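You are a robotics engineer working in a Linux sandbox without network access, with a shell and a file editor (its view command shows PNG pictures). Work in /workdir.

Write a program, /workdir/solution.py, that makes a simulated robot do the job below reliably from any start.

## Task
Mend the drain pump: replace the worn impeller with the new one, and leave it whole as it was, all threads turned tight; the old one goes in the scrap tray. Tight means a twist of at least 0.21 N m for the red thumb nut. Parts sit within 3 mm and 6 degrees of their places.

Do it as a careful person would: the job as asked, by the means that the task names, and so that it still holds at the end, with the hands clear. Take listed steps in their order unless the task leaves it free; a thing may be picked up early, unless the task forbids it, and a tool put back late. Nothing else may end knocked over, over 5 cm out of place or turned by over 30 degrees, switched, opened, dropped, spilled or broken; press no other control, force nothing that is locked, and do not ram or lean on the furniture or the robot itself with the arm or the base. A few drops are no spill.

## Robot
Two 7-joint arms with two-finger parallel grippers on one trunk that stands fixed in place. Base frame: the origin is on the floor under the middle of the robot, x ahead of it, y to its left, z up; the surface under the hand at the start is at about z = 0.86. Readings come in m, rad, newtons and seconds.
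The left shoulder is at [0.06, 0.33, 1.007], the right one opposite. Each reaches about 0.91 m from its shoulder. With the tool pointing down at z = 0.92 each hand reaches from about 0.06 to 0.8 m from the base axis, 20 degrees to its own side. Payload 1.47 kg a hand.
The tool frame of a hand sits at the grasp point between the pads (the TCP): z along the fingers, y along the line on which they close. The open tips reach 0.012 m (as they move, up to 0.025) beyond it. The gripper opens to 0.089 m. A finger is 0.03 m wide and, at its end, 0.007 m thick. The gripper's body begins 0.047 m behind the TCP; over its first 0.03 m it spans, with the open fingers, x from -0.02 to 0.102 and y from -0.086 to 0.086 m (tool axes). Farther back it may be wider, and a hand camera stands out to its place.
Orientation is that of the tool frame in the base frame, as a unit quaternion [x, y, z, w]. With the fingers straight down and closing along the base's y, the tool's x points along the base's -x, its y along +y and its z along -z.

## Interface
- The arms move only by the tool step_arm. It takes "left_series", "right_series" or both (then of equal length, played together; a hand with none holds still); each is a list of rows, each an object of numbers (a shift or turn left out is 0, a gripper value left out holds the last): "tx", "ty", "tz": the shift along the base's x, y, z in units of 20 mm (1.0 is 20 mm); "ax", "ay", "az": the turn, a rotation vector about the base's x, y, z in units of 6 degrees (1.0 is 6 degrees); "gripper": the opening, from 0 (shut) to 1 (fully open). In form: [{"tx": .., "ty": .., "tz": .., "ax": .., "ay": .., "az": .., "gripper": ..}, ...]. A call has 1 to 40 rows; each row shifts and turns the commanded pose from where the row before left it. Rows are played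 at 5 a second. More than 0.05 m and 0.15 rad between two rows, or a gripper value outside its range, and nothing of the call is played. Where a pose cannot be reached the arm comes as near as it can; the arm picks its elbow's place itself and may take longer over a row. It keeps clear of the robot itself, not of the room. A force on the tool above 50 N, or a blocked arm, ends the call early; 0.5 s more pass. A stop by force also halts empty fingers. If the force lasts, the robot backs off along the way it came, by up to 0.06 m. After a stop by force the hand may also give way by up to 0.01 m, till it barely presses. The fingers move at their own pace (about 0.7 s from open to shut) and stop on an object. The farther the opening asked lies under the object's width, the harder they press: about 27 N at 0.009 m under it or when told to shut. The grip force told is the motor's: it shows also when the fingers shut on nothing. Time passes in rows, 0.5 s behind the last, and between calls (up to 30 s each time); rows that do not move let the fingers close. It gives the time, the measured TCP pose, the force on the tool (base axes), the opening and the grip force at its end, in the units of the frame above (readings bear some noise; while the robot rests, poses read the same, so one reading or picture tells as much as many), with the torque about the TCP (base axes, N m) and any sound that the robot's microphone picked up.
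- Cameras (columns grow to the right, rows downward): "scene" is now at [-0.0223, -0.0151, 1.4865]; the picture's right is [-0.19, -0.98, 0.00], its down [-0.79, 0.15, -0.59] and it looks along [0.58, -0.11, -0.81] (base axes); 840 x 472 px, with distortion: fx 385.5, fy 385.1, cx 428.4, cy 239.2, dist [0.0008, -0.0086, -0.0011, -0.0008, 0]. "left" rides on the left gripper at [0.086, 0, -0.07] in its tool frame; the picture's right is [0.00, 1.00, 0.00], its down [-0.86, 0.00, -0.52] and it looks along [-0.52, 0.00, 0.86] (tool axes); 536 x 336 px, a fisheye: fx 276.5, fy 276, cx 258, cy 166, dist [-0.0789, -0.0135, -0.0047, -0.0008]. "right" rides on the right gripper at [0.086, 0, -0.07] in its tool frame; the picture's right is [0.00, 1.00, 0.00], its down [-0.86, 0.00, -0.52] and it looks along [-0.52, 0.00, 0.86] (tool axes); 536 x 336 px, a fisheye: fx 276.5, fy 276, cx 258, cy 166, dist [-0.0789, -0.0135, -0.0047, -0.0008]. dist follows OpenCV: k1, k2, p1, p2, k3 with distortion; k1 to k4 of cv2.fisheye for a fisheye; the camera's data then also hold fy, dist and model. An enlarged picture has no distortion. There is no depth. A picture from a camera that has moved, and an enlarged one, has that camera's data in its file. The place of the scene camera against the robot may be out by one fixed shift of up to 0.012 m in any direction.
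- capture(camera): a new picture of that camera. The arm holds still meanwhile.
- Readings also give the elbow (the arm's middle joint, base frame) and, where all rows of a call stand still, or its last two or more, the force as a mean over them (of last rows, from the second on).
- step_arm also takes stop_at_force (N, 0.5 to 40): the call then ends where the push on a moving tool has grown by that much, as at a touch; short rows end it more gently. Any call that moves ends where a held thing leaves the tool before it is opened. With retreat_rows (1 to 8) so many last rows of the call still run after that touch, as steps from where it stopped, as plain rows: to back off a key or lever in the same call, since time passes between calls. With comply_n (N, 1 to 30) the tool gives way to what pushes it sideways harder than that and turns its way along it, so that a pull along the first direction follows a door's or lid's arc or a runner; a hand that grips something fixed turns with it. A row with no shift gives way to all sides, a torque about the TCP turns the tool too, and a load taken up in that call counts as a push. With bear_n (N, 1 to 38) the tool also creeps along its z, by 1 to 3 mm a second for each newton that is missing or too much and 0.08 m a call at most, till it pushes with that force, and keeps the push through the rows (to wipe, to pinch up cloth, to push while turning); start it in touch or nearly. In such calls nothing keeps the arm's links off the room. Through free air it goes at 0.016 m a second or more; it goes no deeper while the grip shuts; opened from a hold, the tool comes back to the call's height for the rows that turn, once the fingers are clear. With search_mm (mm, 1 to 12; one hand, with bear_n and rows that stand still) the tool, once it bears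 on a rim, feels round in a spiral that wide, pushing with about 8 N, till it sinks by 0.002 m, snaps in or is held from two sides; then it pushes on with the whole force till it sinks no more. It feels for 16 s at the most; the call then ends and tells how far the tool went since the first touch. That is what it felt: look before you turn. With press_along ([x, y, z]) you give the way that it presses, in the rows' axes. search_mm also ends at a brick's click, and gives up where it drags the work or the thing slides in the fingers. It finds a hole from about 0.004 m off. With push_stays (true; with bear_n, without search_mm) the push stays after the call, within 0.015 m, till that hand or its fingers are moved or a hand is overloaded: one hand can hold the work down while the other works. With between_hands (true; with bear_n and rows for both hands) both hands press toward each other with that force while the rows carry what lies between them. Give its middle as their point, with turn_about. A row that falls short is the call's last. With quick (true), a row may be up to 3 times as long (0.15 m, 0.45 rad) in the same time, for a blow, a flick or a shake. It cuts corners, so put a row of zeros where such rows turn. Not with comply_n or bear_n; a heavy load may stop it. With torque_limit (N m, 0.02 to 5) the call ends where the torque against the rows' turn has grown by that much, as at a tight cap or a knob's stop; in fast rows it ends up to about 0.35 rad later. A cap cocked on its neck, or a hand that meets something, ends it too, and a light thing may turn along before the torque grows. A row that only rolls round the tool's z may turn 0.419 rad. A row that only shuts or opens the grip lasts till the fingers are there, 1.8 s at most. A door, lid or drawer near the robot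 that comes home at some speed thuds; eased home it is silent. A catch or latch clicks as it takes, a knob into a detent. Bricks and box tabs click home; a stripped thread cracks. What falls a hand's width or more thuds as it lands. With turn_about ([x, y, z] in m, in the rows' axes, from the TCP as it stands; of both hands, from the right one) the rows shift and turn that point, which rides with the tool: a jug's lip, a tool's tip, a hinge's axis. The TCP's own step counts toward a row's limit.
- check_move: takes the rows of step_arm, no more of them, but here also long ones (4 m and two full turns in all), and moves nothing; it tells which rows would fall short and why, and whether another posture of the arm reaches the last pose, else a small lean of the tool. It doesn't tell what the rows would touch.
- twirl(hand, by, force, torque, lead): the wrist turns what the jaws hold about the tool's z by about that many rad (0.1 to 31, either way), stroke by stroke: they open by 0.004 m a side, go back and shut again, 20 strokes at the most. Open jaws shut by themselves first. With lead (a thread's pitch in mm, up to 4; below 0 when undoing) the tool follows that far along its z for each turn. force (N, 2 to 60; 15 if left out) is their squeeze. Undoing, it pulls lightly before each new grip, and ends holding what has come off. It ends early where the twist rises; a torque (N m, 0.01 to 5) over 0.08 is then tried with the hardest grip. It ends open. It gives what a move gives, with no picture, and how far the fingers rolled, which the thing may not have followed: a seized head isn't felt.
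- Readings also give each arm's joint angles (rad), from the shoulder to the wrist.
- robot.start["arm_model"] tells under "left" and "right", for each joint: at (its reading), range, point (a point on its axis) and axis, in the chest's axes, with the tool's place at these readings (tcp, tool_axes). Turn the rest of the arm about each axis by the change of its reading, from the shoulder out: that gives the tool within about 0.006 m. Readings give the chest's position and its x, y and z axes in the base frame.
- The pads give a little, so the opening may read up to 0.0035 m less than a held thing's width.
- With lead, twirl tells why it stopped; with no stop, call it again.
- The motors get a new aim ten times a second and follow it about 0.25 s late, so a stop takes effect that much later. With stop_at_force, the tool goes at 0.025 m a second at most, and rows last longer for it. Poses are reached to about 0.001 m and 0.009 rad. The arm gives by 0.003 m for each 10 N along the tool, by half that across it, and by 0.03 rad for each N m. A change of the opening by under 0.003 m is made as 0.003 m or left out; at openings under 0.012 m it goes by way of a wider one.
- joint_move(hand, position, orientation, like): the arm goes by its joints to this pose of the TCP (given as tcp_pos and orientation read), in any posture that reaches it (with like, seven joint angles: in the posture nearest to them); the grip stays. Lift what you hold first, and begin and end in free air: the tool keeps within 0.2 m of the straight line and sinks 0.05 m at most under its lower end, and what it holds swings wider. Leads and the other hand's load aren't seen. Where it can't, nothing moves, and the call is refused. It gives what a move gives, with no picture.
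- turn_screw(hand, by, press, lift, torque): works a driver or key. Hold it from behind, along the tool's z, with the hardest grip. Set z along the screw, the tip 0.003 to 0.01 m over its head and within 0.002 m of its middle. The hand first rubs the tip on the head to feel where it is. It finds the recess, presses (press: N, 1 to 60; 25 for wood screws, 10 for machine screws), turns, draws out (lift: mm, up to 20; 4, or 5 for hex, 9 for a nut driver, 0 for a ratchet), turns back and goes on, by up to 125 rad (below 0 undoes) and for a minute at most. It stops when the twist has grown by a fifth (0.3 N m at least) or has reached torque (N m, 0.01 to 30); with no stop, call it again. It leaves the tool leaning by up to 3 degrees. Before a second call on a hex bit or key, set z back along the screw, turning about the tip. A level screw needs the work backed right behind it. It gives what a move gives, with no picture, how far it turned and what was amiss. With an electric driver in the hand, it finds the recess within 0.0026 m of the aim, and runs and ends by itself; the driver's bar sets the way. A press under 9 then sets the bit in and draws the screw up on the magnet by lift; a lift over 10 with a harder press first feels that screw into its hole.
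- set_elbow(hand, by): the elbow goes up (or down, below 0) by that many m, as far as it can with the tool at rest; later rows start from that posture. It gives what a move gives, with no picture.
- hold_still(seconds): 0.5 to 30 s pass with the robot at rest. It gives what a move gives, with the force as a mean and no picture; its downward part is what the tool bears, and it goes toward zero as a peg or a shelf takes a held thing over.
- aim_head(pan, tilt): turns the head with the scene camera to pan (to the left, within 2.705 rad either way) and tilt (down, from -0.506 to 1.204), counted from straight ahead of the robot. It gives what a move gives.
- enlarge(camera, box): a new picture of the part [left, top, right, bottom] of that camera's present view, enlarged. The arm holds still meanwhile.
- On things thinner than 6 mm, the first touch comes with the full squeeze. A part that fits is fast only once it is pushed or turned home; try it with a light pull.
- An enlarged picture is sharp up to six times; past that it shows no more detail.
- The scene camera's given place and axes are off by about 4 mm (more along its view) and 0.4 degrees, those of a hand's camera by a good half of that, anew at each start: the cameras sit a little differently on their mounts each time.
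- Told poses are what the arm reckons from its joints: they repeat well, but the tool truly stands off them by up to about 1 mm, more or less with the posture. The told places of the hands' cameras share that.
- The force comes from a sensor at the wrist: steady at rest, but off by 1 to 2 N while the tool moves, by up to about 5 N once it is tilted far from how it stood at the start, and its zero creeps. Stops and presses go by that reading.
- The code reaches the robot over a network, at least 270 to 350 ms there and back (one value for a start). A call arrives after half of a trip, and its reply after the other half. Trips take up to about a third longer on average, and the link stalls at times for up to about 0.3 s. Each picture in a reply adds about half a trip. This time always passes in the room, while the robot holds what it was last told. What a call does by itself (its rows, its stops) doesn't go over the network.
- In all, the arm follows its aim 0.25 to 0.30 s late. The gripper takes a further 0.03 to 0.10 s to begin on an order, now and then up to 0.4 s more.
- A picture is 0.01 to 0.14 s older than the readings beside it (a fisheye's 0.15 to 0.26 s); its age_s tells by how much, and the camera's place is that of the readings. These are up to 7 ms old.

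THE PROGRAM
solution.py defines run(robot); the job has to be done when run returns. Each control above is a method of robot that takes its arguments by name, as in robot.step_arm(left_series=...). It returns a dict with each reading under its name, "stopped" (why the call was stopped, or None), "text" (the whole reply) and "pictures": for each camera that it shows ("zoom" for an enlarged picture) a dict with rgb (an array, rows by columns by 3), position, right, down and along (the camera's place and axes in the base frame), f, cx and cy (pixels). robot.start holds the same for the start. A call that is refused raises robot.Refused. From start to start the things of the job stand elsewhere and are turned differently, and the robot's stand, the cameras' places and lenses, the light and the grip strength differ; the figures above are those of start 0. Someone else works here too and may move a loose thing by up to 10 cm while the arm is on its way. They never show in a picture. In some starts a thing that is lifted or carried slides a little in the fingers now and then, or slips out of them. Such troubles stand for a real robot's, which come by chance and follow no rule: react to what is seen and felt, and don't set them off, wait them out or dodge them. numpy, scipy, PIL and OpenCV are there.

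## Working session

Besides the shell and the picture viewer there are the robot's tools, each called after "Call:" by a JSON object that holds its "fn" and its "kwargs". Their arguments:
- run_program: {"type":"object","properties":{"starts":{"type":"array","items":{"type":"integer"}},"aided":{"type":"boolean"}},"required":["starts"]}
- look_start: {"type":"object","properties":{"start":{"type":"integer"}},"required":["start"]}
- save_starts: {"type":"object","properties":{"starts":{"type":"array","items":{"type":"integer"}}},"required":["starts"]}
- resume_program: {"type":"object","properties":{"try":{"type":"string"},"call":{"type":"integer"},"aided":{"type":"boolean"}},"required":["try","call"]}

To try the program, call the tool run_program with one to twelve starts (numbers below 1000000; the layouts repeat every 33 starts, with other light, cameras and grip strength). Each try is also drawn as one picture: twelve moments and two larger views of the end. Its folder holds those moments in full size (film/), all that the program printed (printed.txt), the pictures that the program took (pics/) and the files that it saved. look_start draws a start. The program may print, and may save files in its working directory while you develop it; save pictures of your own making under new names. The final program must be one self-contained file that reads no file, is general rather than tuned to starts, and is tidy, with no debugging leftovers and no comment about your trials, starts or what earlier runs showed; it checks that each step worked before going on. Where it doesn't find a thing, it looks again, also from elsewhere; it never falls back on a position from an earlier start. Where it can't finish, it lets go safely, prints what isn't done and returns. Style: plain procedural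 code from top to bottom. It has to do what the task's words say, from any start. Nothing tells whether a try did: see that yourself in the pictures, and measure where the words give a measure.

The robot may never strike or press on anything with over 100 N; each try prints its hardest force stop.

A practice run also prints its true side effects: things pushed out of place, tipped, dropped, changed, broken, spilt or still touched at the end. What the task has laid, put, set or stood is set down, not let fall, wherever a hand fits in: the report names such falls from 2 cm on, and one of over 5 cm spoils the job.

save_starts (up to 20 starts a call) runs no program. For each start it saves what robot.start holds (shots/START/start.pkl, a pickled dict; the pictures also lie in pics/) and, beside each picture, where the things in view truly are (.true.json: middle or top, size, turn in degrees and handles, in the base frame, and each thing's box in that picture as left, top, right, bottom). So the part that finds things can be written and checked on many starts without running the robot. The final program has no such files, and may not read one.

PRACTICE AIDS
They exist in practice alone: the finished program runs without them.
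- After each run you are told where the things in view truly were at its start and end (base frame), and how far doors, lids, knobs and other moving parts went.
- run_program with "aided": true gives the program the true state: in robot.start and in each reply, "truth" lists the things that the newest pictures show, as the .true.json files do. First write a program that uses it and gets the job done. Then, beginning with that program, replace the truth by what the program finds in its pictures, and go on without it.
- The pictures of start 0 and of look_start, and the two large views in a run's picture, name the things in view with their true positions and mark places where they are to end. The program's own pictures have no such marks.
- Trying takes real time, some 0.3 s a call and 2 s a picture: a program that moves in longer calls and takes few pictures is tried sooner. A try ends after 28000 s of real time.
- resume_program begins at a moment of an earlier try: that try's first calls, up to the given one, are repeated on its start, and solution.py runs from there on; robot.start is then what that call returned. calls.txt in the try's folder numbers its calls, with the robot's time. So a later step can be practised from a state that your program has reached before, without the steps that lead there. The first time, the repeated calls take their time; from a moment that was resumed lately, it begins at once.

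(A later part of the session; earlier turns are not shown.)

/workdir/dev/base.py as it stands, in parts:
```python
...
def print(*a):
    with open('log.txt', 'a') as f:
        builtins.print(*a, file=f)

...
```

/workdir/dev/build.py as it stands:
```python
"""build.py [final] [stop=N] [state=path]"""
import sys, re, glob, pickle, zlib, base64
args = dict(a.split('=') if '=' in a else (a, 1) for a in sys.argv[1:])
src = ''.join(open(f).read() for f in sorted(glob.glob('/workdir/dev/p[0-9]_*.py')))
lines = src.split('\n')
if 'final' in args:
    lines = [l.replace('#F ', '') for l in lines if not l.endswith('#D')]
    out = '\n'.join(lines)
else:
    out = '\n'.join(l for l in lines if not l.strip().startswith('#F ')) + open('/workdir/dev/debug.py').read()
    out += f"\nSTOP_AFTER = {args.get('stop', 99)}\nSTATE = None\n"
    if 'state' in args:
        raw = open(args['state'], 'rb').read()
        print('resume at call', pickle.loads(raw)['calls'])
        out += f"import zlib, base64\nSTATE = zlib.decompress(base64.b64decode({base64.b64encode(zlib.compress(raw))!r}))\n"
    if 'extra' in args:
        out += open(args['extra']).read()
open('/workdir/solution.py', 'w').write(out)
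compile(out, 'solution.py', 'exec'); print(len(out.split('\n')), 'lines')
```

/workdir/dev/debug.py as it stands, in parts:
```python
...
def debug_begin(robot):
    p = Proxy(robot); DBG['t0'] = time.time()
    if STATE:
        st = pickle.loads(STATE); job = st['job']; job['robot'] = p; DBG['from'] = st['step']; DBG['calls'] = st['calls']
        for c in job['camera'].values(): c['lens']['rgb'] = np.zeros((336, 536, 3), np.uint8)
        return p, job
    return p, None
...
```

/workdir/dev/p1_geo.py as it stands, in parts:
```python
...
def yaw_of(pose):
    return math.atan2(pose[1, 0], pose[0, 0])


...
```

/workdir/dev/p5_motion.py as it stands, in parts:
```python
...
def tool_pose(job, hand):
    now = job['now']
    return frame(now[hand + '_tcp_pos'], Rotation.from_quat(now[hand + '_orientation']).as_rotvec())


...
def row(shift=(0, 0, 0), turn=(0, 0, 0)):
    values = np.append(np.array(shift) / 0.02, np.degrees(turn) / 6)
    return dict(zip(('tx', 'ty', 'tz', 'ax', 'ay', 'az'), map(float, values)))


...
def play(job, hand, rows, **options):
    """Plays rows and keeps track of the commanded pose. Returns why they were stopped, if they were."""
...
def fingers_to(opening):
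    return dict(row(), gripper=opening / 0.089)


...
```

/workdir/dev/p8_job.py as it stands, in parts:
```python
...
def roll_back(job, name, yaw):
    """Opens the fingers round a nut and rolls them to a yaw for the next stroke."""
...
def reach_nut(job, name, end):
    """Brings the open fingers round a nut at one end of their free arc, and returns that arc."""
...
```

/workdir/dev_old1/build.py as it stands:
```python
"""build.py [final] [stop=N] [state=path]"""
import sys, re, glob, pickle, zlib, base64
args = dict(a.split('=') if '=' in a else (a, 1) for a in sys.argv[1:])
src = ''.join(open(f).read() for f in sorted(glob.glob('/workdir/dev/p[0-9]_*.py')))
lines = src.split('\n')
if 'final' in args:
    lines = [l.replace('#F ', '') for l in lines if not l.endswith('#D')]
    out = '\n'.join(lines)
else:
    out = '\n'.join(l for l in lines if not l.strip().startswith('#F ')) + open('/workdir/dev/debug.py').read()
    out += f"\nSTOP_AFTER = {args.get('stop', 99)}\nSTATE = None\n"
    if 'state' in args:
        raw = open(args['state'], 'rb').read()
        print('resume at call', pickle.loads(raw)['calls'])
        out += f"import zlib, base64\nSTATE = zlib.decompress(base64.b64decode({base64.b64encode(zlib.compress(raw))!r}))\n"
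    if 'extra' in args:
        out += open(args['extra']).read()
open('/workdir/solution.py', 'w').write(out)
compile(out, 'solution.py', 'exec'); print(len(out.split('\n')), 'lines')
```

```bash
cd /workdir; for s in 4 0 25 30; do echo "#### $s"; grep -E "=====|lowered|TROUBLE" runs/021_start$s/log.txt | sed -n '6,30p'; done; awk '/step 9/,0' runs/021_start4/log.txt | head -90 | cut -c1-210
```

```text
#### 4
===== step 5 put the worn impeller in the tray calls=116 t=312.5 wall=536
===== step 6 fit the new impeller calls=132 t=343.8 wall=583
lowered new impeller 0 -0.2
===== step 7 put back the strainer calls=151 t=379.0 wall=634
lowered strainer 0 -0.0
===== step 8 put back the cover calls=168 t=411.8 wall=679
lowered cover 0 1.7
===== step 9 screw on the first nut calls=183 t=443.1 wall=721
lowered first nut 0 15.6
lowered first nut 1 6.8
!!!!! TROUBLE screw on the first nut the first nut does not get tight ['screw_on:1170', 'screw_down:1156']
!!!!! TROUBLE screw on the first nut the first nut does not get tight ['screw_on:1170', 'screw_down:1156']
!!!!! TROUBLE screw on the first nut the first nut does not get tight ['screw_on:1170', 'screw_down:1156']
!!!!! TROUBLE screw on the first nut the first nut does not get tight ['screw_on:1170', 'screw_down:1156']
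===== end calls=438 t=964.1 wall=1709
#### 0
===== step 5 put the worn impeller in the tray calls=114 t=308.9 wall=534
===== step 6 fit the new impeller calls=130 t=341.0 wall=583
lowered new impeller 0 -0.0
===== step 7 put back the strainer calls=146 t=373.6 wall=630
lowered strainer 0 0.3
===== step 8 put back the cover calls=165 t=410.7 wall=679
lowered cover 0 1.0
===== step 9 screw on the first nut calls=181 t=442.9 wall=723
lowered first nut 0 6.6
!!!!! TROUBLE screw on the first nut the first nut does not get tight ['screw_on:1170', 'screw_down:1156']
!!!!! TROUBLE screw on the first nut the first nut does not get tight ['screw_on:1170', 'screw_down:1156']
!!!!! TROUBLE screw on the first nut the first nut does not get tight ['screw_on:1170', 'screw_down:1156']
!!!!! TROUBLE screw on the first nut the first nut does not get tight ['screw_on:1170', 'screw_down:1156']
===== end calls=429 t=954.0 wall=1694
#### 25
===== step 5 put the worn impeller in the tray calls=111 t=305.2 wall=527
===== step 6 fit the new impeller calls=127 t=335.9 wall=573
lowered new impeller 0 -0.0
===== step 7 put back the strainer calls=145 t=368.1 wall=619
lowered strainer 0 3.8
lowered strainer 1 -0.3
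===== step 8 put back the cover calls=168 t=413.6 wall=684
lowered cover 0 0.3
===== step 9 screw on the first nut calls=186 t=445.1 wall=729
lowered first nut 0 6.7
!!!!! TROUBLE screw on the first nut the first nut does not get tight ['screw_on:1170', 'screw_down:1156']
===== step 10 screw on the second nut calls=291 t=673.8 wall=1184
lowered second nut 0 6.8
!!!!! TROUBLE screw on the second nut the second nut does not get tight ['screw_on:1170', 'screw_down:1156']
!!!!! TROUBLE screw on the second nut the second nut does not get tight ['screw_on:1170', 'screw_down:1156']
!!!!! TROUBLE screw on the second nut the second nut does not get tight ['screw_on:1170', 'screw_down:1156']
===== step 11 tighten the nuts calls=540 t=1140.5 wall=2058
!!!!! TROUBLE tighten the nuts the second nut does not get tight ['tighten:1178', 'screw_down:1156']
!!!!! TROUBLE tighten the nuts the second nut does not get tight ['tighten:1178', 'screw_down:1156']
!!!!! TROUBLE tighten the nuts the second nut does not get tight ['tighten:1178', 'screw_down:1156']
!!!!! TROUBLE tighten the nuts the second nut does not get tight ['tighten:1178', 'screw_down:1156']
===== end calls=782 t=1593.5 wall=3124
#### 30
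===== step 5 put the worn impeller in the tray calls=146 t=357.1 wall=631
===== step 6 fit the new impeller calls=162 t=389.7 wall=679
lowered new impeller 0 -0.0
===== step 7 put back the strainer calls=177 t=422.4 wall=726
lowered strainer 0 -0.0
===== step 8 put back the cover calls=192 t=454.7 wall=769
lowered cover 0 0.9
===== step 9 screw on the first nut calls=207 t=483.5 wall=807
lowered first nut 0 6.4
!!!!! TROUBLE screw on the first nut the first nut does not get tight ['screw_on:1170', 'screw_down:1156']
!!!!! TROUBLE screw on the first nut the first nut does not get tight ['screw_on:1170', 'screw_down:1156']
!!!!! TROUBLE screw on the first nut the first nut does not get tight ['screw_on:1170', 'screw_down:1156']
!!!!! TROUBLE screw on the first nut the first nut does not get tight ['screw_on:1170', 'screw_down:1156']
===== end calls=456 t=981.0 wall=1828
===== step 9 screw on the first nut calls=183 t=443.1 wall=721
  [184] t=445 r n=7 p=[260.8, -92.9, 1090.1] yaw=50.3 e=[-0.0, -1.0, 0.1] F=[-0.3, 0.6, 0.1] T=[-0.09, -0.05, -0.01] g=38.3  
  <41> glance first nut share=0.99 at=[260.3, -92.3, 860.3] yaw=-114.7 tilt=0.0 err=[-0.7, -0.3, 0.3] dyaw=-133.7 truetilt=0
  [186] t=448 r n=4 p=[259.8, -92.4, 934.1] yaw=50.2 e=[-0.5, -0.1, 0.1] F=[-0.1, -0.1, -0.6] T=[0.01, -0.01, 0.0] g=38.3  
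  <42> glance first nut share=0.95 at=[260.8, -92.0, 860.4] yaw=-114.7 tilt=0.0 err=[-0.2, 0.0, 0.4] dyaw=-133.7 truetilt=0
  [188] t=450 r n=1 p=[261.0, -91.8, 910.8] yaw=50.2 e=[0.2, 0.2, -0.2] F=[-0.1, 0.5, -0.7] T=[-0.08, -0.02, 0.0] g=38.3  
  [189] t=452 r n=5 p=[261.3, -91.4, 888.8] yaw=50.2 e=[0.5, 0.6, -0.2] F=[0.1, 0.7, -0.5] T=[-0.1, 0.01, 0.01] g=38.3 {'stop_at_force': 6} 
  [190] t=453 r n=1 p=[261.3, -91.4, 889.0] yaw=50.2 e=[0.5, 0.6, 0.0] F=[0.1, 0.6, -0.5] T=[-0.09, 0.01, 0.01] g=38.3  
  [191] t=454 r n=1 p=[260.9, -92.2, 889.0] yaw=50.2 e=[0.1, -0.2, 0.0] F=[-0.1, 0.7, -0.1] T=[-0.1, -0.02, 0.0] g=38.3  
  [192] t=456 r n=2 p=[260.9, -92.2, 889.0] yaw=49.7 e=[0.0, -0.1, 0.0] F=[-0.2, 0.7, -0.4] T=[-0.09, -0.03, 0.0] g=28.1  
  [193] t=457 r n=3 p=[260.2, -92.3, 909.0] yaw=49.7 e=[-0.7, -0.2, -0.0] F=[0.1, 0.6, -0.6] T=[-0.1, 0.01, -0.01] g=28.1  
  [194] t=460 r n=11 p=[348.4, -144.1, 1090.6] yaw=32.8 e=[0.4, -0.6, 0.6] F=[-0.4, 0.3, -0.5] T=[-0.05, -0.07, -0.01] g=28.1  
  <43> glance pump share=0.76 at=[385.4, -178.5, 860.7] yaw=-77.1 tilt=0.1 err=[0.4, 0.7, 0.7] dyaw=0.9 truetilt=0
  <44> hold first nut share=0.99 at=[348.2, -143.6, 1061.9] yaw=-131.4 tilt=0.4 err=[0.3, 0.4, 0.9] dyaw=-133.4 truetilt=0
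  <45> slid first nut share=0.99 at=[348.2, -143.7, 1062.0] yaw=-131.4 tilt=0.9 err=[0.3, 0.4, 1.0] dyaw=-133.4 truetilt=0
  [197] t=466 r n=5 p=[373.4, -126.3, 1040.5] yaw=32.9 e=[0.2, 0.3, -0.0] F=[-0.2, 0.2, -0.4] T=[-0.03, -0.04, 0.0] g=28.1 {'stop_at_force': 8} 
  [198] t=469 r n=12 p=[373.9, -126.5, 1031.1] yaw=32.9 e=[0.0, 0.0, 0.0] F=[0.1, -0.1, -1.0] T=[-0.06, 0.0, 0.0] g=28.1 {'stop_at_force': 4} stopped in row 7 (right hand): the force on the tool changed
lowered first nut 0 15.6
  [199] t=470 r n=2 p=[373.8, -125.4, 1040.6] yaw=32.9 e=[-0.1, 1.1, 0.1] F=[-0.1, 0.7, -0.5] T=[-0.11, -0.03, 0.0] g=28.1  
  [200] t=472 r n=4 p=[347.2, -142.6, 1089.8] yaw=32.9 e=[-0.8, 0.3, -0.2] F=[-0.2, 0.2, -0.8] T=[-0.04, -0.03, 0.0] g=28.1  
  <46> glance pump share=0.78 at=[385.6, -178.8, 861.0] yaw=-77.1 tilt=0.1 err=[0.6, 0.4, 1.0] dyaw=0.9 truetilt=0
  <47> hold first nut share=0.99 at=[347.8, -142.7, 1062.0] yaw=-131.4 tilt=0.1 err=[0.8, 0.3, 1.0] dyaw=-133.4 truetilt=0
  <48> slid first nut share=0.99 at=[347.7, -142.7, 1061.9] yaw=-131.4 tilt=0.5 err=[0.8, 0.3, 0.9] dyaw=-133.4 truetilt=0
  [203] t=478 r n=5 p=[373.2, -127.7, 1040.6] yaw=33.4 e=[-0.0, -0.8, 0.3] F=[0.0, 0.6, 0.1] T=[-0.1, -0.01, 0.0] g=28.1 {'stop_at_force': 8} 
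  [204] t=479 r n=1 p=[373.0, -126.5, 1040.4] yaw=32.9 e=[-0.2, 0.4, 0.1] F=[-0.2, 0.6, -0.2] T=[-0.09, -0.03, 0.0] g=28.1  
  [205] t=480 r n=1 p=[373.2, -126.8, 1040.4] yaw=32.9 e=[-0.0, 0.1, 0.1] F=[0.3, 0.4, -0.3] T=[-0.06, 0.04, 0.0] g=28.1  
  [206] t=483 r n=12 p=[373.9, -127.0, 1022.1] yaw=32.9 e=[0.0, 0.0, 0.0] F=[0.4, 0.2, -0.1] T=[-0.07, 0.01, -0.01] g=28.1 {'stop_at_force': 4} stopped in row 11 (right hand): the force on the tool change
lowered first nut 1 6.8
  [207] t=486 r n=8 p=[373.1, -126.9, 1022.0] yaw=164.9 e=[-0.7, 0.0, -0.1] F=[-0.5, 0.2, -0.2] T=[-0.04, -0.08, -0.01] g=38.0  
  [208] t=490 r n=14 p=[373.7, -127.5, 1021.0] yaw=-99.3 e=[0.3, -0.6, -0.3] F=[2.3, -2.2, 0.2] T=[-0.08, -0.01, 0.02] g=27.1  
  [209] t=492 r n=3 p=[373.6, -127.5, 1021.0] yaw=-99.3 e=[0.2, -0.6, -0.3] F=[2.4, -2.1, 0.0] T=[-0.11, -0.03, 0.02] g=27.1  
screw first nut -4.61 0.73 0.03 None
  [210] t=496 r n=14 p=[373.7, -126.6, 1021.0] yaw=164.8 e=[-0.1, 0.3, -0.3] F=[-0.7, 0.2, -0.5] T=[-0.03, -0.1, 0.0] g=38.3  
  [211] t=500 r n=14 p=[373.6, -127.1, 1020.3] yaw=-98.8 e=[-0.1, -0.4, -0.1] F=[-0.3, -0.4, 2.2] T=[-0.07, 0.01, 0.03] g=27.7  
  [212] t=501 r n=3 p=[373.6, -127.1, 1020.3] yaw=-98.8 e=[-0.1, -0.4, -0.1] F=[-0.4, -0.3, 2.4] T=[-0.07, 0.01, 0.01] g=27.7  
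screw first nut -4.6 1.47 0.01 None
  [213] t=505 r n=14 p=[373.9, -127.0, 1019.6] yaw=164.9 e=[0.1, -0.1, -1.0] F=[-0.4, 0.7, -0.6] T=[-0.11, -0.06, 0.0] g=37.6  
  [214] t=509 r n=14 p=[373.8, -126.9, 1018.8] yaw=-98.8 e=[-0.0, 0.1, -0.5] F=[0.1, 0.0, -0.3] T=[-0.02, 0.0, 0.0] g=28.1  
  [215] t=511 r n=3 p=[373.8, -126.9, 1018.8] yaw=-98.6 e=[-0.0, 0.1, -0.5] F=[0.1, 0.3, -0.3] T=[-0.05, -0.01, -0.02] g=28.1  
screw first nut -4.6 2.2 -0.02 None
  [216] t=515 r n=14 p=[373.1, -127.0, 1019.5] yaw=164.7 e=[-0.7, -0.1, -0.4] F=[-0.2, 0.2, -0.9] T=[-0.03, -0.04, -0.01] g=37.6  
  [217] t=519 r n=14 p=[373.5, -127.3, 1018.5] yaw=-99.2 e=[0.1, -0.3, -0.4] F=[0.4, 0.3, 0.2] T=[-0.09, 0.0, 0.02] g=27.7  
  [218] t=520 r n=3 p=[373.5, -127.3, 1018.5] yaw=-99.1 e=[0.1, -0.3, -0.4] F=[-0.4, 0.5, -0.4] T=[-0.07, -0.02, -0.03] g=27.7  
screw first nut -4.61 2.93 -0.019999999999999997 None
  [219] t=524 r n=14 p=[374.1, -126.6, 1019.0] yaw=164.8 e=[0.3, 0.3, -0.1] F=[0.2, 0.2, -0.1] T=[-0.03, 0.02, -0.01] g=37.6  
  [220] t=528 r n=14 p=[373.7, -127.2, 1017.4] yaw=-99.2 e=[-0.3, -0.5, -0.9] F=[0.3, 0.1, -0.3] T=[-0.05, 0.03, 0.02] g=27.1  
  [221] t=530 r n=3 p=[373.7, -127.2, 1017.4] yaw=-99.1 e=[-0.3, -0.5, -0.9] F=[0.3, 0.2, -0.3] T=[-0.04, 0.06, -0.03] g=27.1  
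screw first nut -4.61 3.66 -0.019999999999999997 None
  [222] t=534 r n=14 p=[373.5, -126.9, 1017.0] yaw=164.7 e=[-0.3, 0.0, -1.4] F=[0.0, 0.5, -0.8] T=[-0.07, 0.0, -0.01] g=38.3  
  [223] t=538 r n=14 p=[373.5, -127.0, 1016.1] yaw=-99.2 e=[-0.1, -0.1, -0.7] F=[-0.2, 0.0, -0.5] T=[-0.03, -0.01, 0.03] g=27.1  
  [224] t=539 r n=3 p=[373.5, -127.0, 1016.1] yaw=-99.1 e=[-0.1, -0.1, -0.7] F=[-0.2, 0.2, -0.7] T=[-0.03, 0.06, -0.01] g=27.1  
screw first nut -4.61 4.4 0.0 None
  [225] t=543 r n=14 p=[373.5, -127.0, 1017.0] yaw=164.5 e=[-0.3, -0.1, -0.7] F=[0.2, 0.3, -0.4] T=[-0.05, 0.03, -0.01] g=38.3  
  [226] t=547 r n=14 p=[373.6, -126.9, 1016.0] yaw=-99.1 e=[-0.0, 0.1, -0.5] F=[-1.1, 0.3, 1.8] T=[-0.09, -0.06, -0.03] g=28.1  
  [227] t=549 r n=3 p=[373.6, -127.0, 1016.0] yaw=-98.9 e=[-0.0, -0.0, -0.5] F=[-0.2, 0.7, 2.1] T=[-0.15, 0.03, -0.03] g=28.1  
screw first nut -4.6 5.13 -0.019999999999999997 None
  [228] t=553 r n=14 p=[373.9, -127.1, 1015.6] yaw=164.6 e=[0.1, -0.2, -1.3] F=[-0.2, 0.1, -0.8] T=[-0.02, -0.02, 0.0] g=38.0  
  [230] t=567 r n=48 p=[373.8, -126.5, 1015.1] yaw=-98.8 e=[0.0, 0.0, 0.0] F=[-0.2, 0.7, -2.7] T=[0.01, -0.1, -0.03] g=28.1 {'torque_limit': 0.08} 
  [231] t=569 r n=3 p=[373.8, -126.5, 1015.1] yaw=-98.8 e=[0.0, 0.0, 0.0] F=[-0.1, 0.9, -3.5] T=[-0.06, -0.04, -0.03] g=28.1  
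screw first nut -4.6 5.86 -0.03 None
  [232] t=573 r n=14 p=[373.9, -127.7, 1016.9] yaw=164.3 e=[0.1, -0.8, 0.7] F=[-0.5, 0.4, -0.7] T=[-0.07, -0.07, -0.01] g=37.6  
  [233] t=574 r n=1 p=[374.1, -126.8, 1017.0] yaw=164.8 e=[0.3, 0.1, 0.8] F=[-0.2, 0.0, -0.8] T=[-0.01, -0.02, -0.01] g=37.6  
  [234] t=581 r n=48 p=[373.7, -127.3, 1016.7] yaw=70.6 e=[0.0, 0.0, 0.0] F=[-0.3, -0.2, -0.2] T=[-0.06, -0.01, -0.08] g=27.7 {'torque_limit': 0.08} stopped in row 20 (right hand): the torque grew by the amoun
  [235] t=583 r n=3 p=[373.7, -127.3, 1016.7] yaw=70.8 e=[0.0, 0.0, 0.0] F=[0.3, 1.1, -0.6] T=[-0.1, -0.1, -0.01] g=27.7  
screw first nut -1.64 6.12 0.0 stopped in row 20 (right hand): the torque grew by the amount asked; the commanded pose is now the measured one
  [236] t=585 r n=7 p=[373.7, -126.6, 1016.4] yaw=164.9 e=[-0.1, 0.3, 0.3] F=[-0.2, 0.2, -0.3] T=[-0.04, -0.02, -0.01] g=37.6  
  [237] t=587 r n=48 p=[373.6, -126.9, 1016.4] yaw=159.3 e=[0.0, 0.0, 0.0] F=[-0.2, 1.3, -0.5] T=[-0.08, 0.0, -0.1] g=28.1 {'torque_limit': 0.08} stopped in row 5 (right hand): the torque grew by the amount
  [238] t=589 r n=3 p=[373.6, -126.9, 1016.3] yaw=159.4 e=[0.0, 0.0, -0.1] F=[0.1, 0.7, -0.4] T=[-0.08, 0.02, -0.06] g=28.1  
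screw first nut -0.1 6.14 -0.049999999999999996 stopped in row 5 (right hand): the torque grew by the amount asked; the commanded pose is now the measured one
  [239] t=591 r n=3 p=[373.5, -127.0, 1016.1] yaw=165.1 e=[-0.3, -0.1, 0.0] F=[-0.2, 0.5, -0.7] T=[-0.09, -0.02, -0.01] g=37.6  
  [240] t=593 r n=48 p=[373.5, -127.1, 1016.2] yaw=159.0 e=[0.0, 0.0, 0.0] F=[-0.5, -0.1, 0.1] T=[0.03, -0.01, -0.07] g=28.1 {'torque_limit': 0.08} stopped in row 5 (right hand): the torque grew by the amount
  [241] t=594 r n=3 p=[373.5, -127.1, 1016.2] yaw=159.1 e=[0.0, 0.0, 0.0] F=[0.3, 0.2, -0.4] T=[-0.03, 0.05, -0.05] g=28.1  
screw first nut -0.11 6.16 -0.04 stopped in row 5 (right hand): the torque grew by the amount asked; the commanded pose is now the measured one
  [242] t=596 r n=3 p=[373.5, -127.1, 1016.1] yaw=164.8 e=[-0.3, -0.2, 0.0] F=[0.0, 0.7, -0.4] T=[-0.1, 0.01, 0.0] g=38.0  
  [243] t=598 r n=48 p=[373.5, -127.1, 1016.1] yaw=162.9 e=[0.0, 0.0, 0.0] F=[0.2, 1.3, -0.3] T=[-0.16, 0.01, -0.06] g=27.7 {'torque_limit': 0.08} stopped in row 4 (right hand): the torque grew by the amount
  [244] t=599 r n=3 p=[373.5, -127.1, 1016.1] yaw=163.0 e=[0.0, 0.0, 0.0] F=[-0.4, 1.2, -0.4] T=[-0.02, -0.16, 0.01] g=27.7  
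screw first nut -0.03 6.16 0.01 stopped in row 4 (right hand): the torque grew by the amount asked; the commanded pose is now the measured one
  [245] t=601 r n=3 p=[373.5, -127.1, 1016.1] yaw=164.7 e=[-0.3, -0.2, 0.0] F=[-0.3, 0.3, 0.0] T=[-0.05, -0.04, 0.0] g=37.6  
  [246] t=603 r n=48 p=[373.5, -127.0, 1016.2] yaw=162.9 e=[0.0, 0.0, 0.0] F=[0.8, 1.2, -0.6] T=[-0.2, 0.06, -0.07] g=27.7 {'torque_limit': 0.08} stopped in row 4 (right hand): the torque grew by the amount
  [247] t=604 r n=3 p=[373.5, -127.0, 1016.2] yaw=163.1 e=[0.0, 0.0, 0.0] F=[-0.1, 1.1, -0.6] T=[-0.01, -0.1, 0.04] g=27.7  
screw first nut -0.03 6.17 0.04 stopped in row 4 (right hand): the torque grew by the amount asked; the commanded pose is now the measured one
  [248] t=606 r n=3 p=[373.5, -127.0, 1016.2] yaw=164.7 e=[-0.3, -0.1, 0.1] F=[-0.2, -0.1, -0.6] T=[0.02, -0.02, 0.0] g=37.6  
  [249] t=608 r n=48 p=[373.5, -127.0, 1016.2] yaw=163.1 e=[0.0, 0.0, 0.0] F=[-0.4, -0.2, -0.2] T=[-0.07, 0.0, -0.07] g=27.7 {'torque_limit': 0.08} stopped in row 4 (right hand): the torque grew by the amount
  [250] t=610 r n=3 p=[373.5, -127.0, 1016.2] yaw=163.3 e=[0.0, 0.0, 0.0] F=[-0.6, -0.9, 0.4] T=[-0.07, 0.03, -0.03] g=27.7  
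screw first nut -0.03 6.17 -0.03 stopped in row 4 (right hand): the torque grew by the amount asked; the commanded pose is now the measured one
  [251] t=612 r n=3 p=[373.4, -127.0, 1016.2] yaw=165.1 e=[-0.4, -0.1, 0.1] F=[-0.1, 0.2, -0.6] T=[-0.03, -0.01, -0.01] g=37.6  
  [252] t=614 r n=48 p=[373.4, -127.0, 1016.2] yaw=162.9 e=[0.0, 0.0, 0.0] F=[0.8, 0.8, -0.1] T=[-0.01, 0.02, -0.09] g=27.1 {'torque_limit': 0.08} stopped in row 4 (right hand): the torque grew by the amount
  [253] t=615 r n=3 p=[373.4, -127.0, 1016.2] yaw=163.1 e=[0.0, 0.0, 0.0] F=[1.2, 0.5, -0.1] T=[-0.19, 0.11, -0.03] g=27.1  
screw first nut -0.04 6.18 -0.019999999999999997 stopped in row 4 (right hand): the torque grew by the amount asked; the commanded pose is now the measured one
  [254] t=617 r n=3 p=[373.4, -126.9, 1016.2] yaw=164.9 e=[-0.4, 0.0, 0.1] F=[-0.1, 0.3, -0.6] T=[-0.05, -0.01, 0.0] g=38.3  
```

```bash
cd /workdir; awk '/step 11/,0' runs/021_start25/log.txt | head -50 | cut -c1-190 | sed 's/(right hand): the torque grew by the amount.*//'; for s in 0 30; do echo; awk '/step 9/,0' runs/021_start$s/log.txt | grep -B2 "^screw" | sed -n '28,50p' | cut -c1-190| sed 's/(right hand): the torque grew.*//'; done
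```

```text
===== step 11 tighten the nuts calls=540 t=1140.5 wall=2058
  [541] t=1146 r n=22 p=[334.9, -118.9, 1080.3] yaw=14.7 e=[-0.1, -0.9, 0.3] F=[0.2, -0.7, 0.3] T=[0.12, -0.02, 0.01] g=38.5  
  <61> glance pump share=0.75 at=[322.1, -66.7, 859.8] yaw=-75.6 tilt=0.1 err=[1.1, 0.3, -0.2] dyaw=-0.6 truetilt=0
  [543] t=1151 r n=19 p=[335.6, -119.2, 1079.7] yaw=169.7 e=[0.4, -1.1, -0.3] F=[0.5, -0.6, 0.4] T=[0.08, 0.02, 0.0] g=38.5  
  [544] t=1153 r n=2 p=[335.5, -118.2, 1038.3] yaw=169.4 e=[0.3, -0.1, 0.2] F=[0.3, -1.3, 0.6] T=[0.2, 0.0, 0.01] g=38.5  
  [545] t=1154 r n=5 p=[335.7, -117.8, 1015.9] yaw=169.4 e=[0.5, 0.3, -0.2] F=[0.3, -0.8, 0.6] T=[0.12, -0.01, 0.01] g=38.5 {'stop_at_force': 6} 
  [546] t=1160 r n=48 p=[335.2, -118.9, 1015.9] yaw=111.6 e=[0.0, 0.0, 0.0] F=[-0.3, -2.0, 0.4] T=[0.18, 0.07, -0.17] g=27.2 {'torque_limit': 0.3} stopped in row 13 (right hand): the torque 
  [547] t=1162 r n=3 p=[335.2, -118.9, 1015.9] yaw=111.9 e=[0.0, 0.0, 0.0] F=[-0.1, -1.3, 0.9] T=[0.07, 0.23, -0.11] g=27.2  
screw second nut -1.01 0.16 -0.12 stopped in row 13 
  [548] t=1164 r n=5 p=[335.1, -117.7, 1016.2] yaw=169.7 e=[-0.1, 0.4, 0.3] F=[0.4, -0.8, 0.0] T=[0.13, 0.02, 0.01] g=38.5  
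  [549] t=1166 r n=48 p=[335.4, -118.5, 1016.1] yaw=165.6 e=[0.0, 0.0, 0.0] F=[1.1, -1.1, 0.5] T=[0.11, 0.04, -0.24] g=27.2 {'torque_limit': 0.3} stopped in row 5 (right hand): the torque gr
  [550] t=1167 r n=3 p=[335.4, -118.5, 1016.1] yaw=165.9 e=[0.0, 0.0, 0.0] F=[1.8, -0.2, 0.4] T=[0.25, 0.01, 0.12] g=27.2  
screw second nut -0.07 0.17 0.11 stopped in row 5 
  [551] t=1169 r n=3 p=[335.4, -118.5, 1016.1] yaw=169.6 e=[0.2, -0.4, 0.2] F=[0.3, -1.0, -0.1] T=[0.15, 0.0, 0.01] g=38.5  
  [552] t=1171 r n=48 p=[335.4, -118.5, 1016.1] yaw=165.7 e=[0.0, 0.0, 0.0] F=[0.2, -0.6, 0.3] T=[0.17, -0.05, -0.25] g=27.2 {'torque_limit': 0.3} stopped in row 5 (right hand): the torque g
  [553] t=1172 r n=3 p=[335.4, -118.5, 1016.1] yaw=166.0 e=[0.0, 0.0, 0.0] F=[0.5, -0.9, 0.1] T=[0.37, -0.13, -0.09] g=26.7  
screw second nut -0.07 0.18 -0.09999999999999999 stopped in row 5 
  [554] t=1174 r n=3 p=[335.3, -118.5, 1016.1] yaw=170.0 e=[0.1, -0.4, 0.2] F=[0.7, -0.6, 0.3] T=[0.1, 0.05, 0.01] g=38.5  
  [555] t=1176 r n=48 p=[335.3, -118.6, 1016.4] yaw=164.9 e=[0.0, 0.0, 0.0] F=[-0.3, -0.5, 0.9] T=[0.13, 0.04, -0.24] g=27.2 {'torque_limit': 0.3} stopped in row 5 (right hand): the torque g
  [556] t=1177 r n=3 p=[335.3, -118.6, 1016.4] yaw=165.3 e=[0.0, 0.0, 0.0] F=[-0.3, -0.1, 0.8] T=[-0.13, 0.17, -0.06] g=26.7  
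screw second nut -0.09 0.2 -0.06999999999999999 stopped in row 5 
  [557] t=1179 r n=3 p=[335.5, -118.7, 1016.5] yaw=169.8 e=[0.3, -0.6, 0.6] F=[0.8, -0.6, 0.2] T=[0.1, 0.07, 0.02] g=38.5  
  [558] t=1181 r n=48 p=[335.5, -118.6, 1016.3] yaw=164.8 e=[0.0, 0.0, 0.0] F=[0.8, -0.5, 0.3] T=[0.15, 0.13, -0.26] g=26.7 {'torque_limit': 0.3} stopped in row 5 (right hand): the torque gr
  [559] t=1183 r n=3 p=[335.5, -118.6, 1016.3] yaw=165.2 e=[0.0, 0.0, 0.0] F=[2.1, 0.0, 0.2] T=[0.06, 0.16, 0.14] g=26.7  
screw second nut -0.09 0.21 0.12000000000000001 stopped in row 5 
  [560] t=1184 r n=3 p=[335.5, -118.6, 1016.3] yaw=169.6 e=[0.3, -0.5, 0.4] F=[0.6, -1.1, -0.3] T=[0.15, 0.04, 0.01] g=38.5  
  [561] t=1186 r n=48 p=[335.6, -118.6, 1016.3] yaw=164.4 e=[0.0, 0.0, 0.0] F=[0.9, -0.6, 0.6] T=[0.11, 0.11, -0.23] g=27.2 {'torque_limit': 0.3} stopped in row 5 (right hand): the torque gr
  [562] t=1188 r n=3 p=[335.5, -118.6, 1016.3] yaw=164.7 e=[-0.1, 0.0, 0.0] F=[1.2, -0.9, 0.2] T=[0.4, -0.06, -0.01] g=26.7  
screw second nut -0.09 0.22 -0.02 stopped in row 5 
  [563] t=1190 r n=3 p=[335.4, -118.5, 1016.3] yaw=169.4 e=[0.2, -0.4, 0.4] F=[0.7, -1.0, 0.1] T=[0.15, 0.05, 0.02] g=38.5  
  [564] t=1191 r n=48 p=[335.0, -118.5, 1016.4] yaw=163.2 e=[0.0, 0.0, 0.0] F=[0.7, -0.2, 0.2] T=[0.1, 0.02, -0.25] g=26.7 {'torque_limit': 0.3} stopped in row 5 (right hand): the torque gre
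  [565] t=1193 r n=3 p=[335.0, -118.5, 1016.3] yaw=163.4 e=[0.0, 0.0, -0.1] F=[0.8, -1.0, 0.8] T=[-0.13, 0.17, -0.08] g=26.7  
screw second nut -0.11 0.24 -0.1 stopped in row 5 
  [566] t=1194 r n=3 p=[334.7, -118.2, 1016.3] yaw=170.0 e=[-0.5, -0.1, 0.4] F=[0.3, -0.7, 0.5] T=[0.11, -0.01, 0.0] g=38.5  
  [567] t=1197 r n=48 p=[334.7, -118.3, 1016.3] yaw=162.1 e=[0.0, 0.0, 0.0] F=[0.9, -0.3, 0.1] T=[0.17, 0.07, -0.21] g=26.7 {'torque_limit': 0.3} stopped in row 5 (right hand): the torque gr
  [568] t=1198 r n=3 p=[334.6, -118.2, 1016.3] yaw=162.5 e=[-0.1, 0.1, 0.0] F=[2.1, 0.1, 0.2] T=[0.22, -0.12, -0.12] g=26.7  
screw second nut -0.14 0.26 -0.12 stopped in row 5 
  [569] t=1200 r n=3 p=[334.3, -118.2, 1016.0] yaw=170.1 e=[-0.9, -0.1, 0.1] F=[0.5, -0.8, 0.3] T=[0.12, 0.03, 0.01] g=38.5  
  [570] t=1201 r n=1 p=[336.1, -118.0, 1016.0] yaw=169.7 e=[0.9, 0.1, 0.1] F=[0.5, 0.0, -0.1] T=[0.01, -0.01, 0.0] g=38.5  
  [571] t=1202 r n=1 p=[335.1, -117.9, 1016.2] yaw=169.7 e=[-0.1, 0.2, 0.3] F=[0.3, -0.6, 0.1] T=[0.08, -0.01, 0.01] g=38.5  
  [572] t=1204 r n=48 p=[334.9, -118.4, 1016.2] yaw=161.2 e=[0.0, 0.0, 0.0] F=[0.4, -0.7, 0.3] T=[0.13, -0.02, -0.28] g=26.7 {'torque_limit': 0.3} stopped in row 5 (right hand): the torque g
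  [573] t=1205 r n=3 p=[334.9, -118.4, 1016.2] yaw=161.5 e=[0.0, 0.0, 0.0] F=[0.4, -1.7, 1.0] T=[0.18, -0.03, -0.25] g=26.7  
screw second nut -0.15 0.29 -0.26 stopped in row 5 
  [574] t=1207 r n=3 p=[334.7, -118.3, 1016.0] yaw=170.0 e=[-0.5, -0.2, 0.1] F=[0.7, -0.9, 0.3] T=[0.13, 0.05, 0.0] g=38.5  
  [575] t=1209 r n=48 p=[334.6, -118.3, 1016.1] yaw=160.0 e=[0.0, 0.0, 0.0] F=[0.9, -0.7, 0.3] T=[0.05, 0.04, -0.23] g=27.2 {'torque_limit': 0.3} stopped in row 5 (right hand): the torque gr
  [576] t=1210 r n=3 p=[334.6, -118.2, 1016.1] yaw=160.3 e=[0.0, 0.1, 0.0] F=[1.3, -0.9, 0.1] T=[0.33, -0.13, -0.13] g=26.7  
screw second nut -0.18 0.31 -0.13 stopped in row 5 
  [577] t=1212 r n=3 p=[334.4, -118.1, 1015.9] yaw=170.0 e=[-0.8, -0.0, -0.0] F=[0.6, -0.6, 0.0] T=[0.09, 0.03, 0.02] g=38.5  
  [578] t=1213 r n=1 p=[335.4, -118.1, 1015.9] yaw=170.0 e=[0.2, -0.0, -0.0] F=[0.3, -1.1, 0.5] T=[0.16, -0.01, 0.01] g=38.5  
  [579] t=1215 r n=48 p=[335.8, -118.6, 1016.0] yaw=158.8 e=[0.0, 0.0, 0.0] F=[-0.5, -1.5, 0.3] T=[0.17, -0.04, -0.24] g=27.2 {'torque_limit': 0.3} stopped in row 5 (right hand): the torque 

--
  [220] t=558 r n=48 p=[387.2, -157.6, 1015.8] yaw=-103.8 e=[0.0, 0.0, 0.0] F=[0.7, 0.8, -2.1] T=[-0.05, 0.01, 0.01] g=27.5 {'torque_limit': 0.08} 
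  [221] t=559 r n=3 p=[387.2, -157.6, 1015.8] yaw=-103.8 e=[0.0, 0.0, 0.0] F=[0.3, 0.8, -2.9] T=[-0.06, 0.01, 0.0] g=27.5  
screw first nut -4.6 5.86 -0.01 None
--
  [223] t=572 r n=48 p=[387.0, -157.2, 1016.5] yaw=58.0 e=[0.0, 0.0, 0.0] F=[0.6, 0.7, 0.2] T=[-0.03, 0.05, -0.03] g=27.9 {'torque_limit': 0.08} stopped in row 21 (right hand): the torque gr
  [224] t=573 r n=3 p=[387.0, -157.2, 1016.5] yaw=58.2 e=[0.0, 0.0, 0.0] F=[0.5, 0.3, 0.1] T=[-0.04, 0.08, -0.04] g=27.9  
screw first nut -1.77 6.14 -0.05 stopped in row 21 
--
  [226] t=578 r n=48 p=[386.9, -156.9, 1016.5] yaw=155.3 e=[0.0, 0.0, 0.0] F=[-0.2, 1.3, 0.4] T=[-0.11, 0.09, -0.07] g=27.3 {'torque_limit': 0.08} stopped in row 5 (right hand): the torque g
  [227] t=579 r n=3 p=[386.9, -156.9, 1016.5] yaw=155.4 e=[0.0, 0.0, 0.0] F=[0.8, 1.1, 0.3] T=[-0.13, 0.11, -0.02] g=27.3  
screw first nut -0.08 6.16 -0.03 stopped in row 5 
--
  [229] t=583 r n=48 p=[386.7, -156.9, 1016.5] yaw=155.3 e=[0.0, 0.0, 0.0] F=[0.0, 1.6, 0.1] T=[-0.02, 0.04, -0.08] g=27.3 {'torque_limit': 0.08} stopped in row 5 (right hand): the torque gr
  [230] t=584 r n=3 p=[386.7, -156.9, 1016.5] yaw=155.3 e=[0.0, 0.0, 0.0] F=[0.1, 1.0, 0.2] T=[-0.07, -0.01, -0.03] g=27.3  
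screw first nut -0.08 6.17 -0.03 stopped in row 5 
--
  [232] t=588 r n=48 p=[386.9, -157.0, 1016.5] yaw=156.7 e=[0.0, 0.0, 0.0] F=[0.1, 1.3, 0.4] T=[-0.02, -0.04, -0.06] g=27.3 {'torque_limit': 0.08} stopped in row 4 (right hand): the torque g
  [233] t=590 r n=3 p=[387.0, -157.0, 1016.5] yaw=156.8 e=[0.1, 0.0, 0.0] F=[0.9, 0.0, 0.2] T=[-0.05, -0.02, -0.03] g=27.3  
screw first nut -0.05 6.18 -0.04 stopped in row 4 
--
  [235] t=593 r n=48 p=[386.6, -156.9, 1016.5] yaw=156.3 e=[0.0, 0.0, 0.0] F=[0.2, 1.4, 0.3] T=[0.0, 0.03, -0.06] g=27.3 {'torque_limit': 0.08} stopped in row 5 
  [236] t=595 r n=3 p=[386.6, -156.9, 1016.5] yaw=156.3 e=[0.0, 0.0, 0.0] F=[-0.3, 0.9, 0.0] T=[-0.1, 0.01, -0.04] g=27.3  

--
  [248] t=602 r n=48 p=[373.9, -201.8, 1015.3] yaw=-109.8 e=[0.0, 0.0, 0.0] F=[0.9, 0.2, -0.2] T=[0.05, -0.02, -0.02] g=27.2 {'torque_limit': 0.08} 
  [249] t=604 r n=3 p=[373.9, -201.8, 1015.3] yaw=-109.7 e=[0.0, 0.0, 0.0] F=[1.2, 0.2, -2.7] T=[0.04, 0.0, -0.01] g=27.2  
screw first nut -4.6 5.86 0.0 None
--
  [251] t=616 r n=48 p=[373.8, -202.2, 1016.7] yaw=34.1 e=[0.0, 0.0, 0.0] F=[-0.6, 0.3, 0.4] T=[0.0, -0.01, -0.04] g=27.5 {'torque_limit': 0.08} stopped in row 25 (right hand): the torque gr
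  [252] t=618 r n=3 p=[373.8, -202.2, 1016.7] yaw=34.1 e=[0.0, 0.0, 0.0] F=[0.2, -0.2, -0.2] T=[0.04, 0.02, -0.03] g=27.5  
screw first nut -2.09 6.19 -0.03 stopped in row 25 
--
  [254] t=622 r n=48 p=[373.5, -202.1, 1016.1] yaw=148.2 e=[0.0, 0.0, 0.0] F=[-0.1, 0.8, -0.1] T=[0.12, -0.09, -0.04] g=27.5 {'torque_limit': 0.08} stopped in row 5 (right hand): the torque 
  [255] t=624 r n=3 p=[373.5, -202.2, 1016.1] yaw=148.3 e=[0.0, -0.1, 0.0] F=[-0.1, -0.3, -0.4] T=[0.1, -0.07, 0.02] g=27.5  
screw first nut -0.1 6.21 0.03 stopped in row 5 
--
  [257] t=628 r n=48 p=[373.8, -202.3, 1016.2] yaw=148.3 e=[0.0, 0.0, 0.0] F=[0.3, 0.6, -0.4] T=[0.03, -0.01, -0.07] g=27.2 {'torque_limit': 0.08} stopped in row 5 (right hand): the torque g
  [258] t=629 r n=3 p=[373.8, -202.3, 1016.2] yaw=148.4 e=[0.0, 0.0, 0.0] F=[-0.8, -0.7, -0.3] T=[0.09, -0.08, -0.04] g=27.2  
screw first nut -0.1 6.22 -0.03 stopped in row 5 
--
  [260] t=633 r n=48 p=[373.7, -202.2, 1016.2] yaw=149.9 e=[0.0, 0.0, 0.0] F=[0.0, 0.8, -0.5] T=[0.02, -0.03, -0.06] g=27.2 {'torque_limit': 0.08} stopped in row 5 (right hand): the torque g
  [261] t=634 r n=3 p=[373.7, -202.2, 1016.2] yaw=150.0 e=[0.0, 0.0, 0.0] F=[-0.2, -0.3, -0.2] T=[-0.01, -0.02, -0.04] g=27.2  
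screw first nut -0.07 6.24 -0.04 stopped in row 5 
--
  [263] t=638 r n=48 p=[373.7, -202.2, 1016.2] yaw=150.9 e=[0.0, 0.0, 0.0] F=[-0.2, 0.4, 0.1] T=[0.04, -0.06, -0.07] g=27.5 {'torque_limit': 0.08} stopped in row 4 (right hand): the torque g
  [264] t=639 r n=3 p=[373.7, -202.2, 1016.2] yaw=150.9 e=[0.0, 0.0, 0.0] F=[0.0, -0.1, -0.2] T=[0.03, -0.01, -0.05] g=27.5  
```

```bash
cd /workdir; grep -l twirl runs/*/calls.txt; for f in $(grep -l twirl runs/*/calls.txt); do d=$(dirname $f); echo "## $d"; grep -n twirl $f | cut -c1-250 | head -5; grep -i -h "twirl\|stroke\|rolled" $d/printed.txt | cut -c1-400 | head -6; done; cat dev/base.py | head -60
```

```text
runs/005_start4/calls.txt
## runs/005_start4
10:10 87.2 s twirl
fingers rolled: -12.566
strokes: 5 [1.524, -0.836, -0.895, 2.262, -0.614, 1.513, -2.272]
import math, time, pickle
import numpy as np
import cv2
from scipy.spatial.transform import Rotation as Rot

S = {}
STILL = {'tx': 0.}

def note(r):
    S['last'] = r
    return r

def pose(hand):
    r = S['last']
    return np.array(r[hand + '_tcp_pos']), Rot.from_quat(r[hand + '_orientation'])

def down(yaw):
    return Rot.from_euler('z', yaw) * Rot.from_quat([0, 1, 0, 0])

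def yaw_of(R):
    x = R.apply([-1, 0, 0])
    return math.atan2(x[1], x[0])

def wrap(a):
    return (a + math.pi) % (2 * math.pi) - math.pi

def init(robot):
    note(robot.start)
    if 'left_tcp_pos' not in robot.start:
        note(robot.hold_still(seconds=.5))
    for h in ('left', 'right'):
        p, R = pose(h)
        y = yaw_of(R)
        j = S['last'][h + '_joint angles'][6]
        if h == 'right':
            y = y - 2 * math.pi if y > .9 else y
        else:
            y = y + 2 * math.pi if y < -.9 else y
        S[h] = dict(p=p, yaw=y)

def mkrows(d, a, n, grip=None):
    row = dict(tx=float(d[0] / n / .02), ty=float(d[1] / n / .02), tz=float(d[2] / n / .02), az=math.degrees(a) / n / 6)
    if grip is not None:
        row['gripper'] = float(grip) / .089
    return [dict(row) for _ in range(n)]

def brief(hand, tag=''):
    r = S['last']
    p, R = pose(hand)
    print(f"{tag} t={r['time']:.1f} p={np.round(p,4)} yaw={math.degrees(yaw_of(R)):.1f} F={r[hand+'_contact_force']} T={r[hand+'_ft_torque']} gap={r[hand+'_finger_gap']} gf={r[hand+'_grasp_force']} j7={r[hand+'_joint angles'][6]} stop={(r['stopped'] or '')[:70]}")

def play(robot, hand, rows, **kw):
    for i in range(0, len(rows), 40):
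        r = note(robot.step_arm(**{hand + '_series': rows[i:i + 40]}, **kw))
        for w in rows[i:i + 40]:
            S[hand]['p'] = S[hand]['p'] + .02 * np.array([w.get(k, 0) for k in ('tx', 'ty', 'tz')])
            S[hand]['yaw'] += math.radians(6 * w.get('az', 0))
        if r['stopped'] and not kw: print('!!!', r['stopped'])
        if r['stopped'] or 'bear_n' in kw or 'comply_n' in kw:
            p, R = pose(hand)
```

```bash
cd /workdir; cat runs/005_start4/printed.txt | cut -c1-300 | tail -40; tail -8 runs/005_start4/calls.txt
```

```text
touch t=7.0 p=[0.3504 0.2998 0.8845] yaw=-0.1 F=[-0.2, 0.2, 0.5] T=[-0.02, -0.02, 0.0] gap=0.0 gf=19.4 stop=stopped in row 11 (left hand): the force on the tool changed by as much as was asked; the commanded pose now lies on the row's line, as far along as the tool got
left joints allow a turn about the tool's z of: [0.873, -6.283]
stopped in row 11 (left hand): the force on the tool changed by as much as was asked; the commanded pose now lies on the row's line, as far along as the tool got
touch t=11.6 p=[0.3508 0.3006 0.8853] yaw=-0.1 F=[-0.2, 0.1, 0.6] T=[-0.01, 0.01, 0.0] gap=0.0281 gf=0.0 stop=stopped in row 10 (left hand): the force on the tool changed by as much as was asked; the commanded pose now lies on the row's line, as far along as the tool got
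left joints allow a turn about the tool's z of: [0.873, -6.283]
stopped in row 10 (left hand): the force on the tool changed by as much as was asked; the commanded pose now lies on the row's line, as far along as the tool got
touch t=16.5 p=[0.3495 0.2995 0.8824] yaw=0.3 F=[0.0, 0.2, 0.4] T=[-0.01, -0.01, 0.0] gap=0.0528 gf=0.1 stop=stopped in row 11 (left hand): the force on the tool changed by as much as was asked; the commanded pose now lies on the row's line, as far along as the tool got
left joints allow a turn about the tool's z of: [0.873, -6.283]
stopped in row 11 (left hand): the force on the tool changed by as much as was asked; the commanded pose now lies on the row's line, as far along as the tool got
 t=24.4 p=[ 0.3971 -0.2309  1.017 ] yaw=0.1 F=[0.1, 0.4, 0.0] T=[-0.06, 0.02, 0.0] gap=0.0399 gf=0.1 stop=None
right joints allow a turn about the tool's z of: [6.283, -1.396] [1.176, -0.604, -0.71, 2.297, -0.389, 1.34, -2.492]
 t=87.2 p=[ 0.3935 -0.2332  1.0193] yaw=0.3 F=[0.3, 0.8, -0.4] T=[-0.12, 0.04, 0.0] gap=0.0413 gf=0.2 stop=None
fingers rolled: -12.566
strokes: 5 [1.524, -0.836, -0.895, 2.262, -0.614, 1.513, -2.272]
['right_elbow: [0.092, -0.5271, 1.2282]']
[('drain pump motor', [0.384, -0.182, 0.934], -79.0, 0), ('pump cover', [0.373, -0.184, 0.976], -79.0, 0), ('red thumb nut', [0.374, -0.13, 0.995], -79.0, 0), ('red thumb nut', [0.395, -0.234, 0.997], -76.0, 0)]
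Traceback (most recent call last):
  File "solution.py", line 76, in run
    if r['right_grasp_force'] > 3: break
       ~^^^^^^^^^^^^^^^^^^^^^
KeyError: 'right_grasp_force'
4 11.6 s step_arm
5 13.3 s step_arm
6 16.5 s step_arm
7 19.0 s step_arm
8 21.3 s step_arm
9 24.4 s step_arm
10 87.2 s twirl
11 87.5 s capture
```

```bash
cd /workdir; cat > tmp/x1.py <<'EOF'

def tq(job):
    r = job['now']; return f"{math.degrees(yaw_of(tool_pose(job,'right'))):.1f}:{r['right_ft_torque'][2]:+.2f}"
def run(robot):
    robot, job = debug_begin(robot)
    name = 'first nut'
    arc = reach_nut(job, name, 0)
    roll_back(job, name, np.mean(arc))
    play(job, 'right', [fingers_to(0.017), row(), row()])
    out = [tq(job)]
    for k in range(4):
        play(job, 'right', [row()]); out.append(tq(job))
    for k in range(3):
        job['now'] = robot.hold_still(seconds=1); out.append(tq(job))
    print('still', *out)
    def sweep(title, n, deg):
        out = []
        for k in range(n):
            play(job, 'right', [row(turn=[0, 0, math.radians(deg)]), row(), row()]); out.append(tq(job))
        job['now'] = robot.hold_still(seconds=1); out.append('hold ' + tq(job))
        print(title, *out, job['now']['right_contact_force'], job['now']['right_grasp_force'])
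    def truth():
        t = robot.capture(camera='right')['truth']
        print([(x['name'][:10], x['yaw'], x.get('tilt')) for x in t if x['name'] in ('drain pump motor', 'pump cover', 'red thumb nut')])
    truth()
    sweep('tighten', 6, -1.5); truth()
    sweep('undo', 20, 3); truth()
    sweep('tighten', 24, -3); truth()
    sweep('undo', 5, 1); truth()
EOF
python dev/build.py state=runs/021_start4/state1.pkl extra=tmp/x1.py
```

```text
resume at call 16
1370 lines
```

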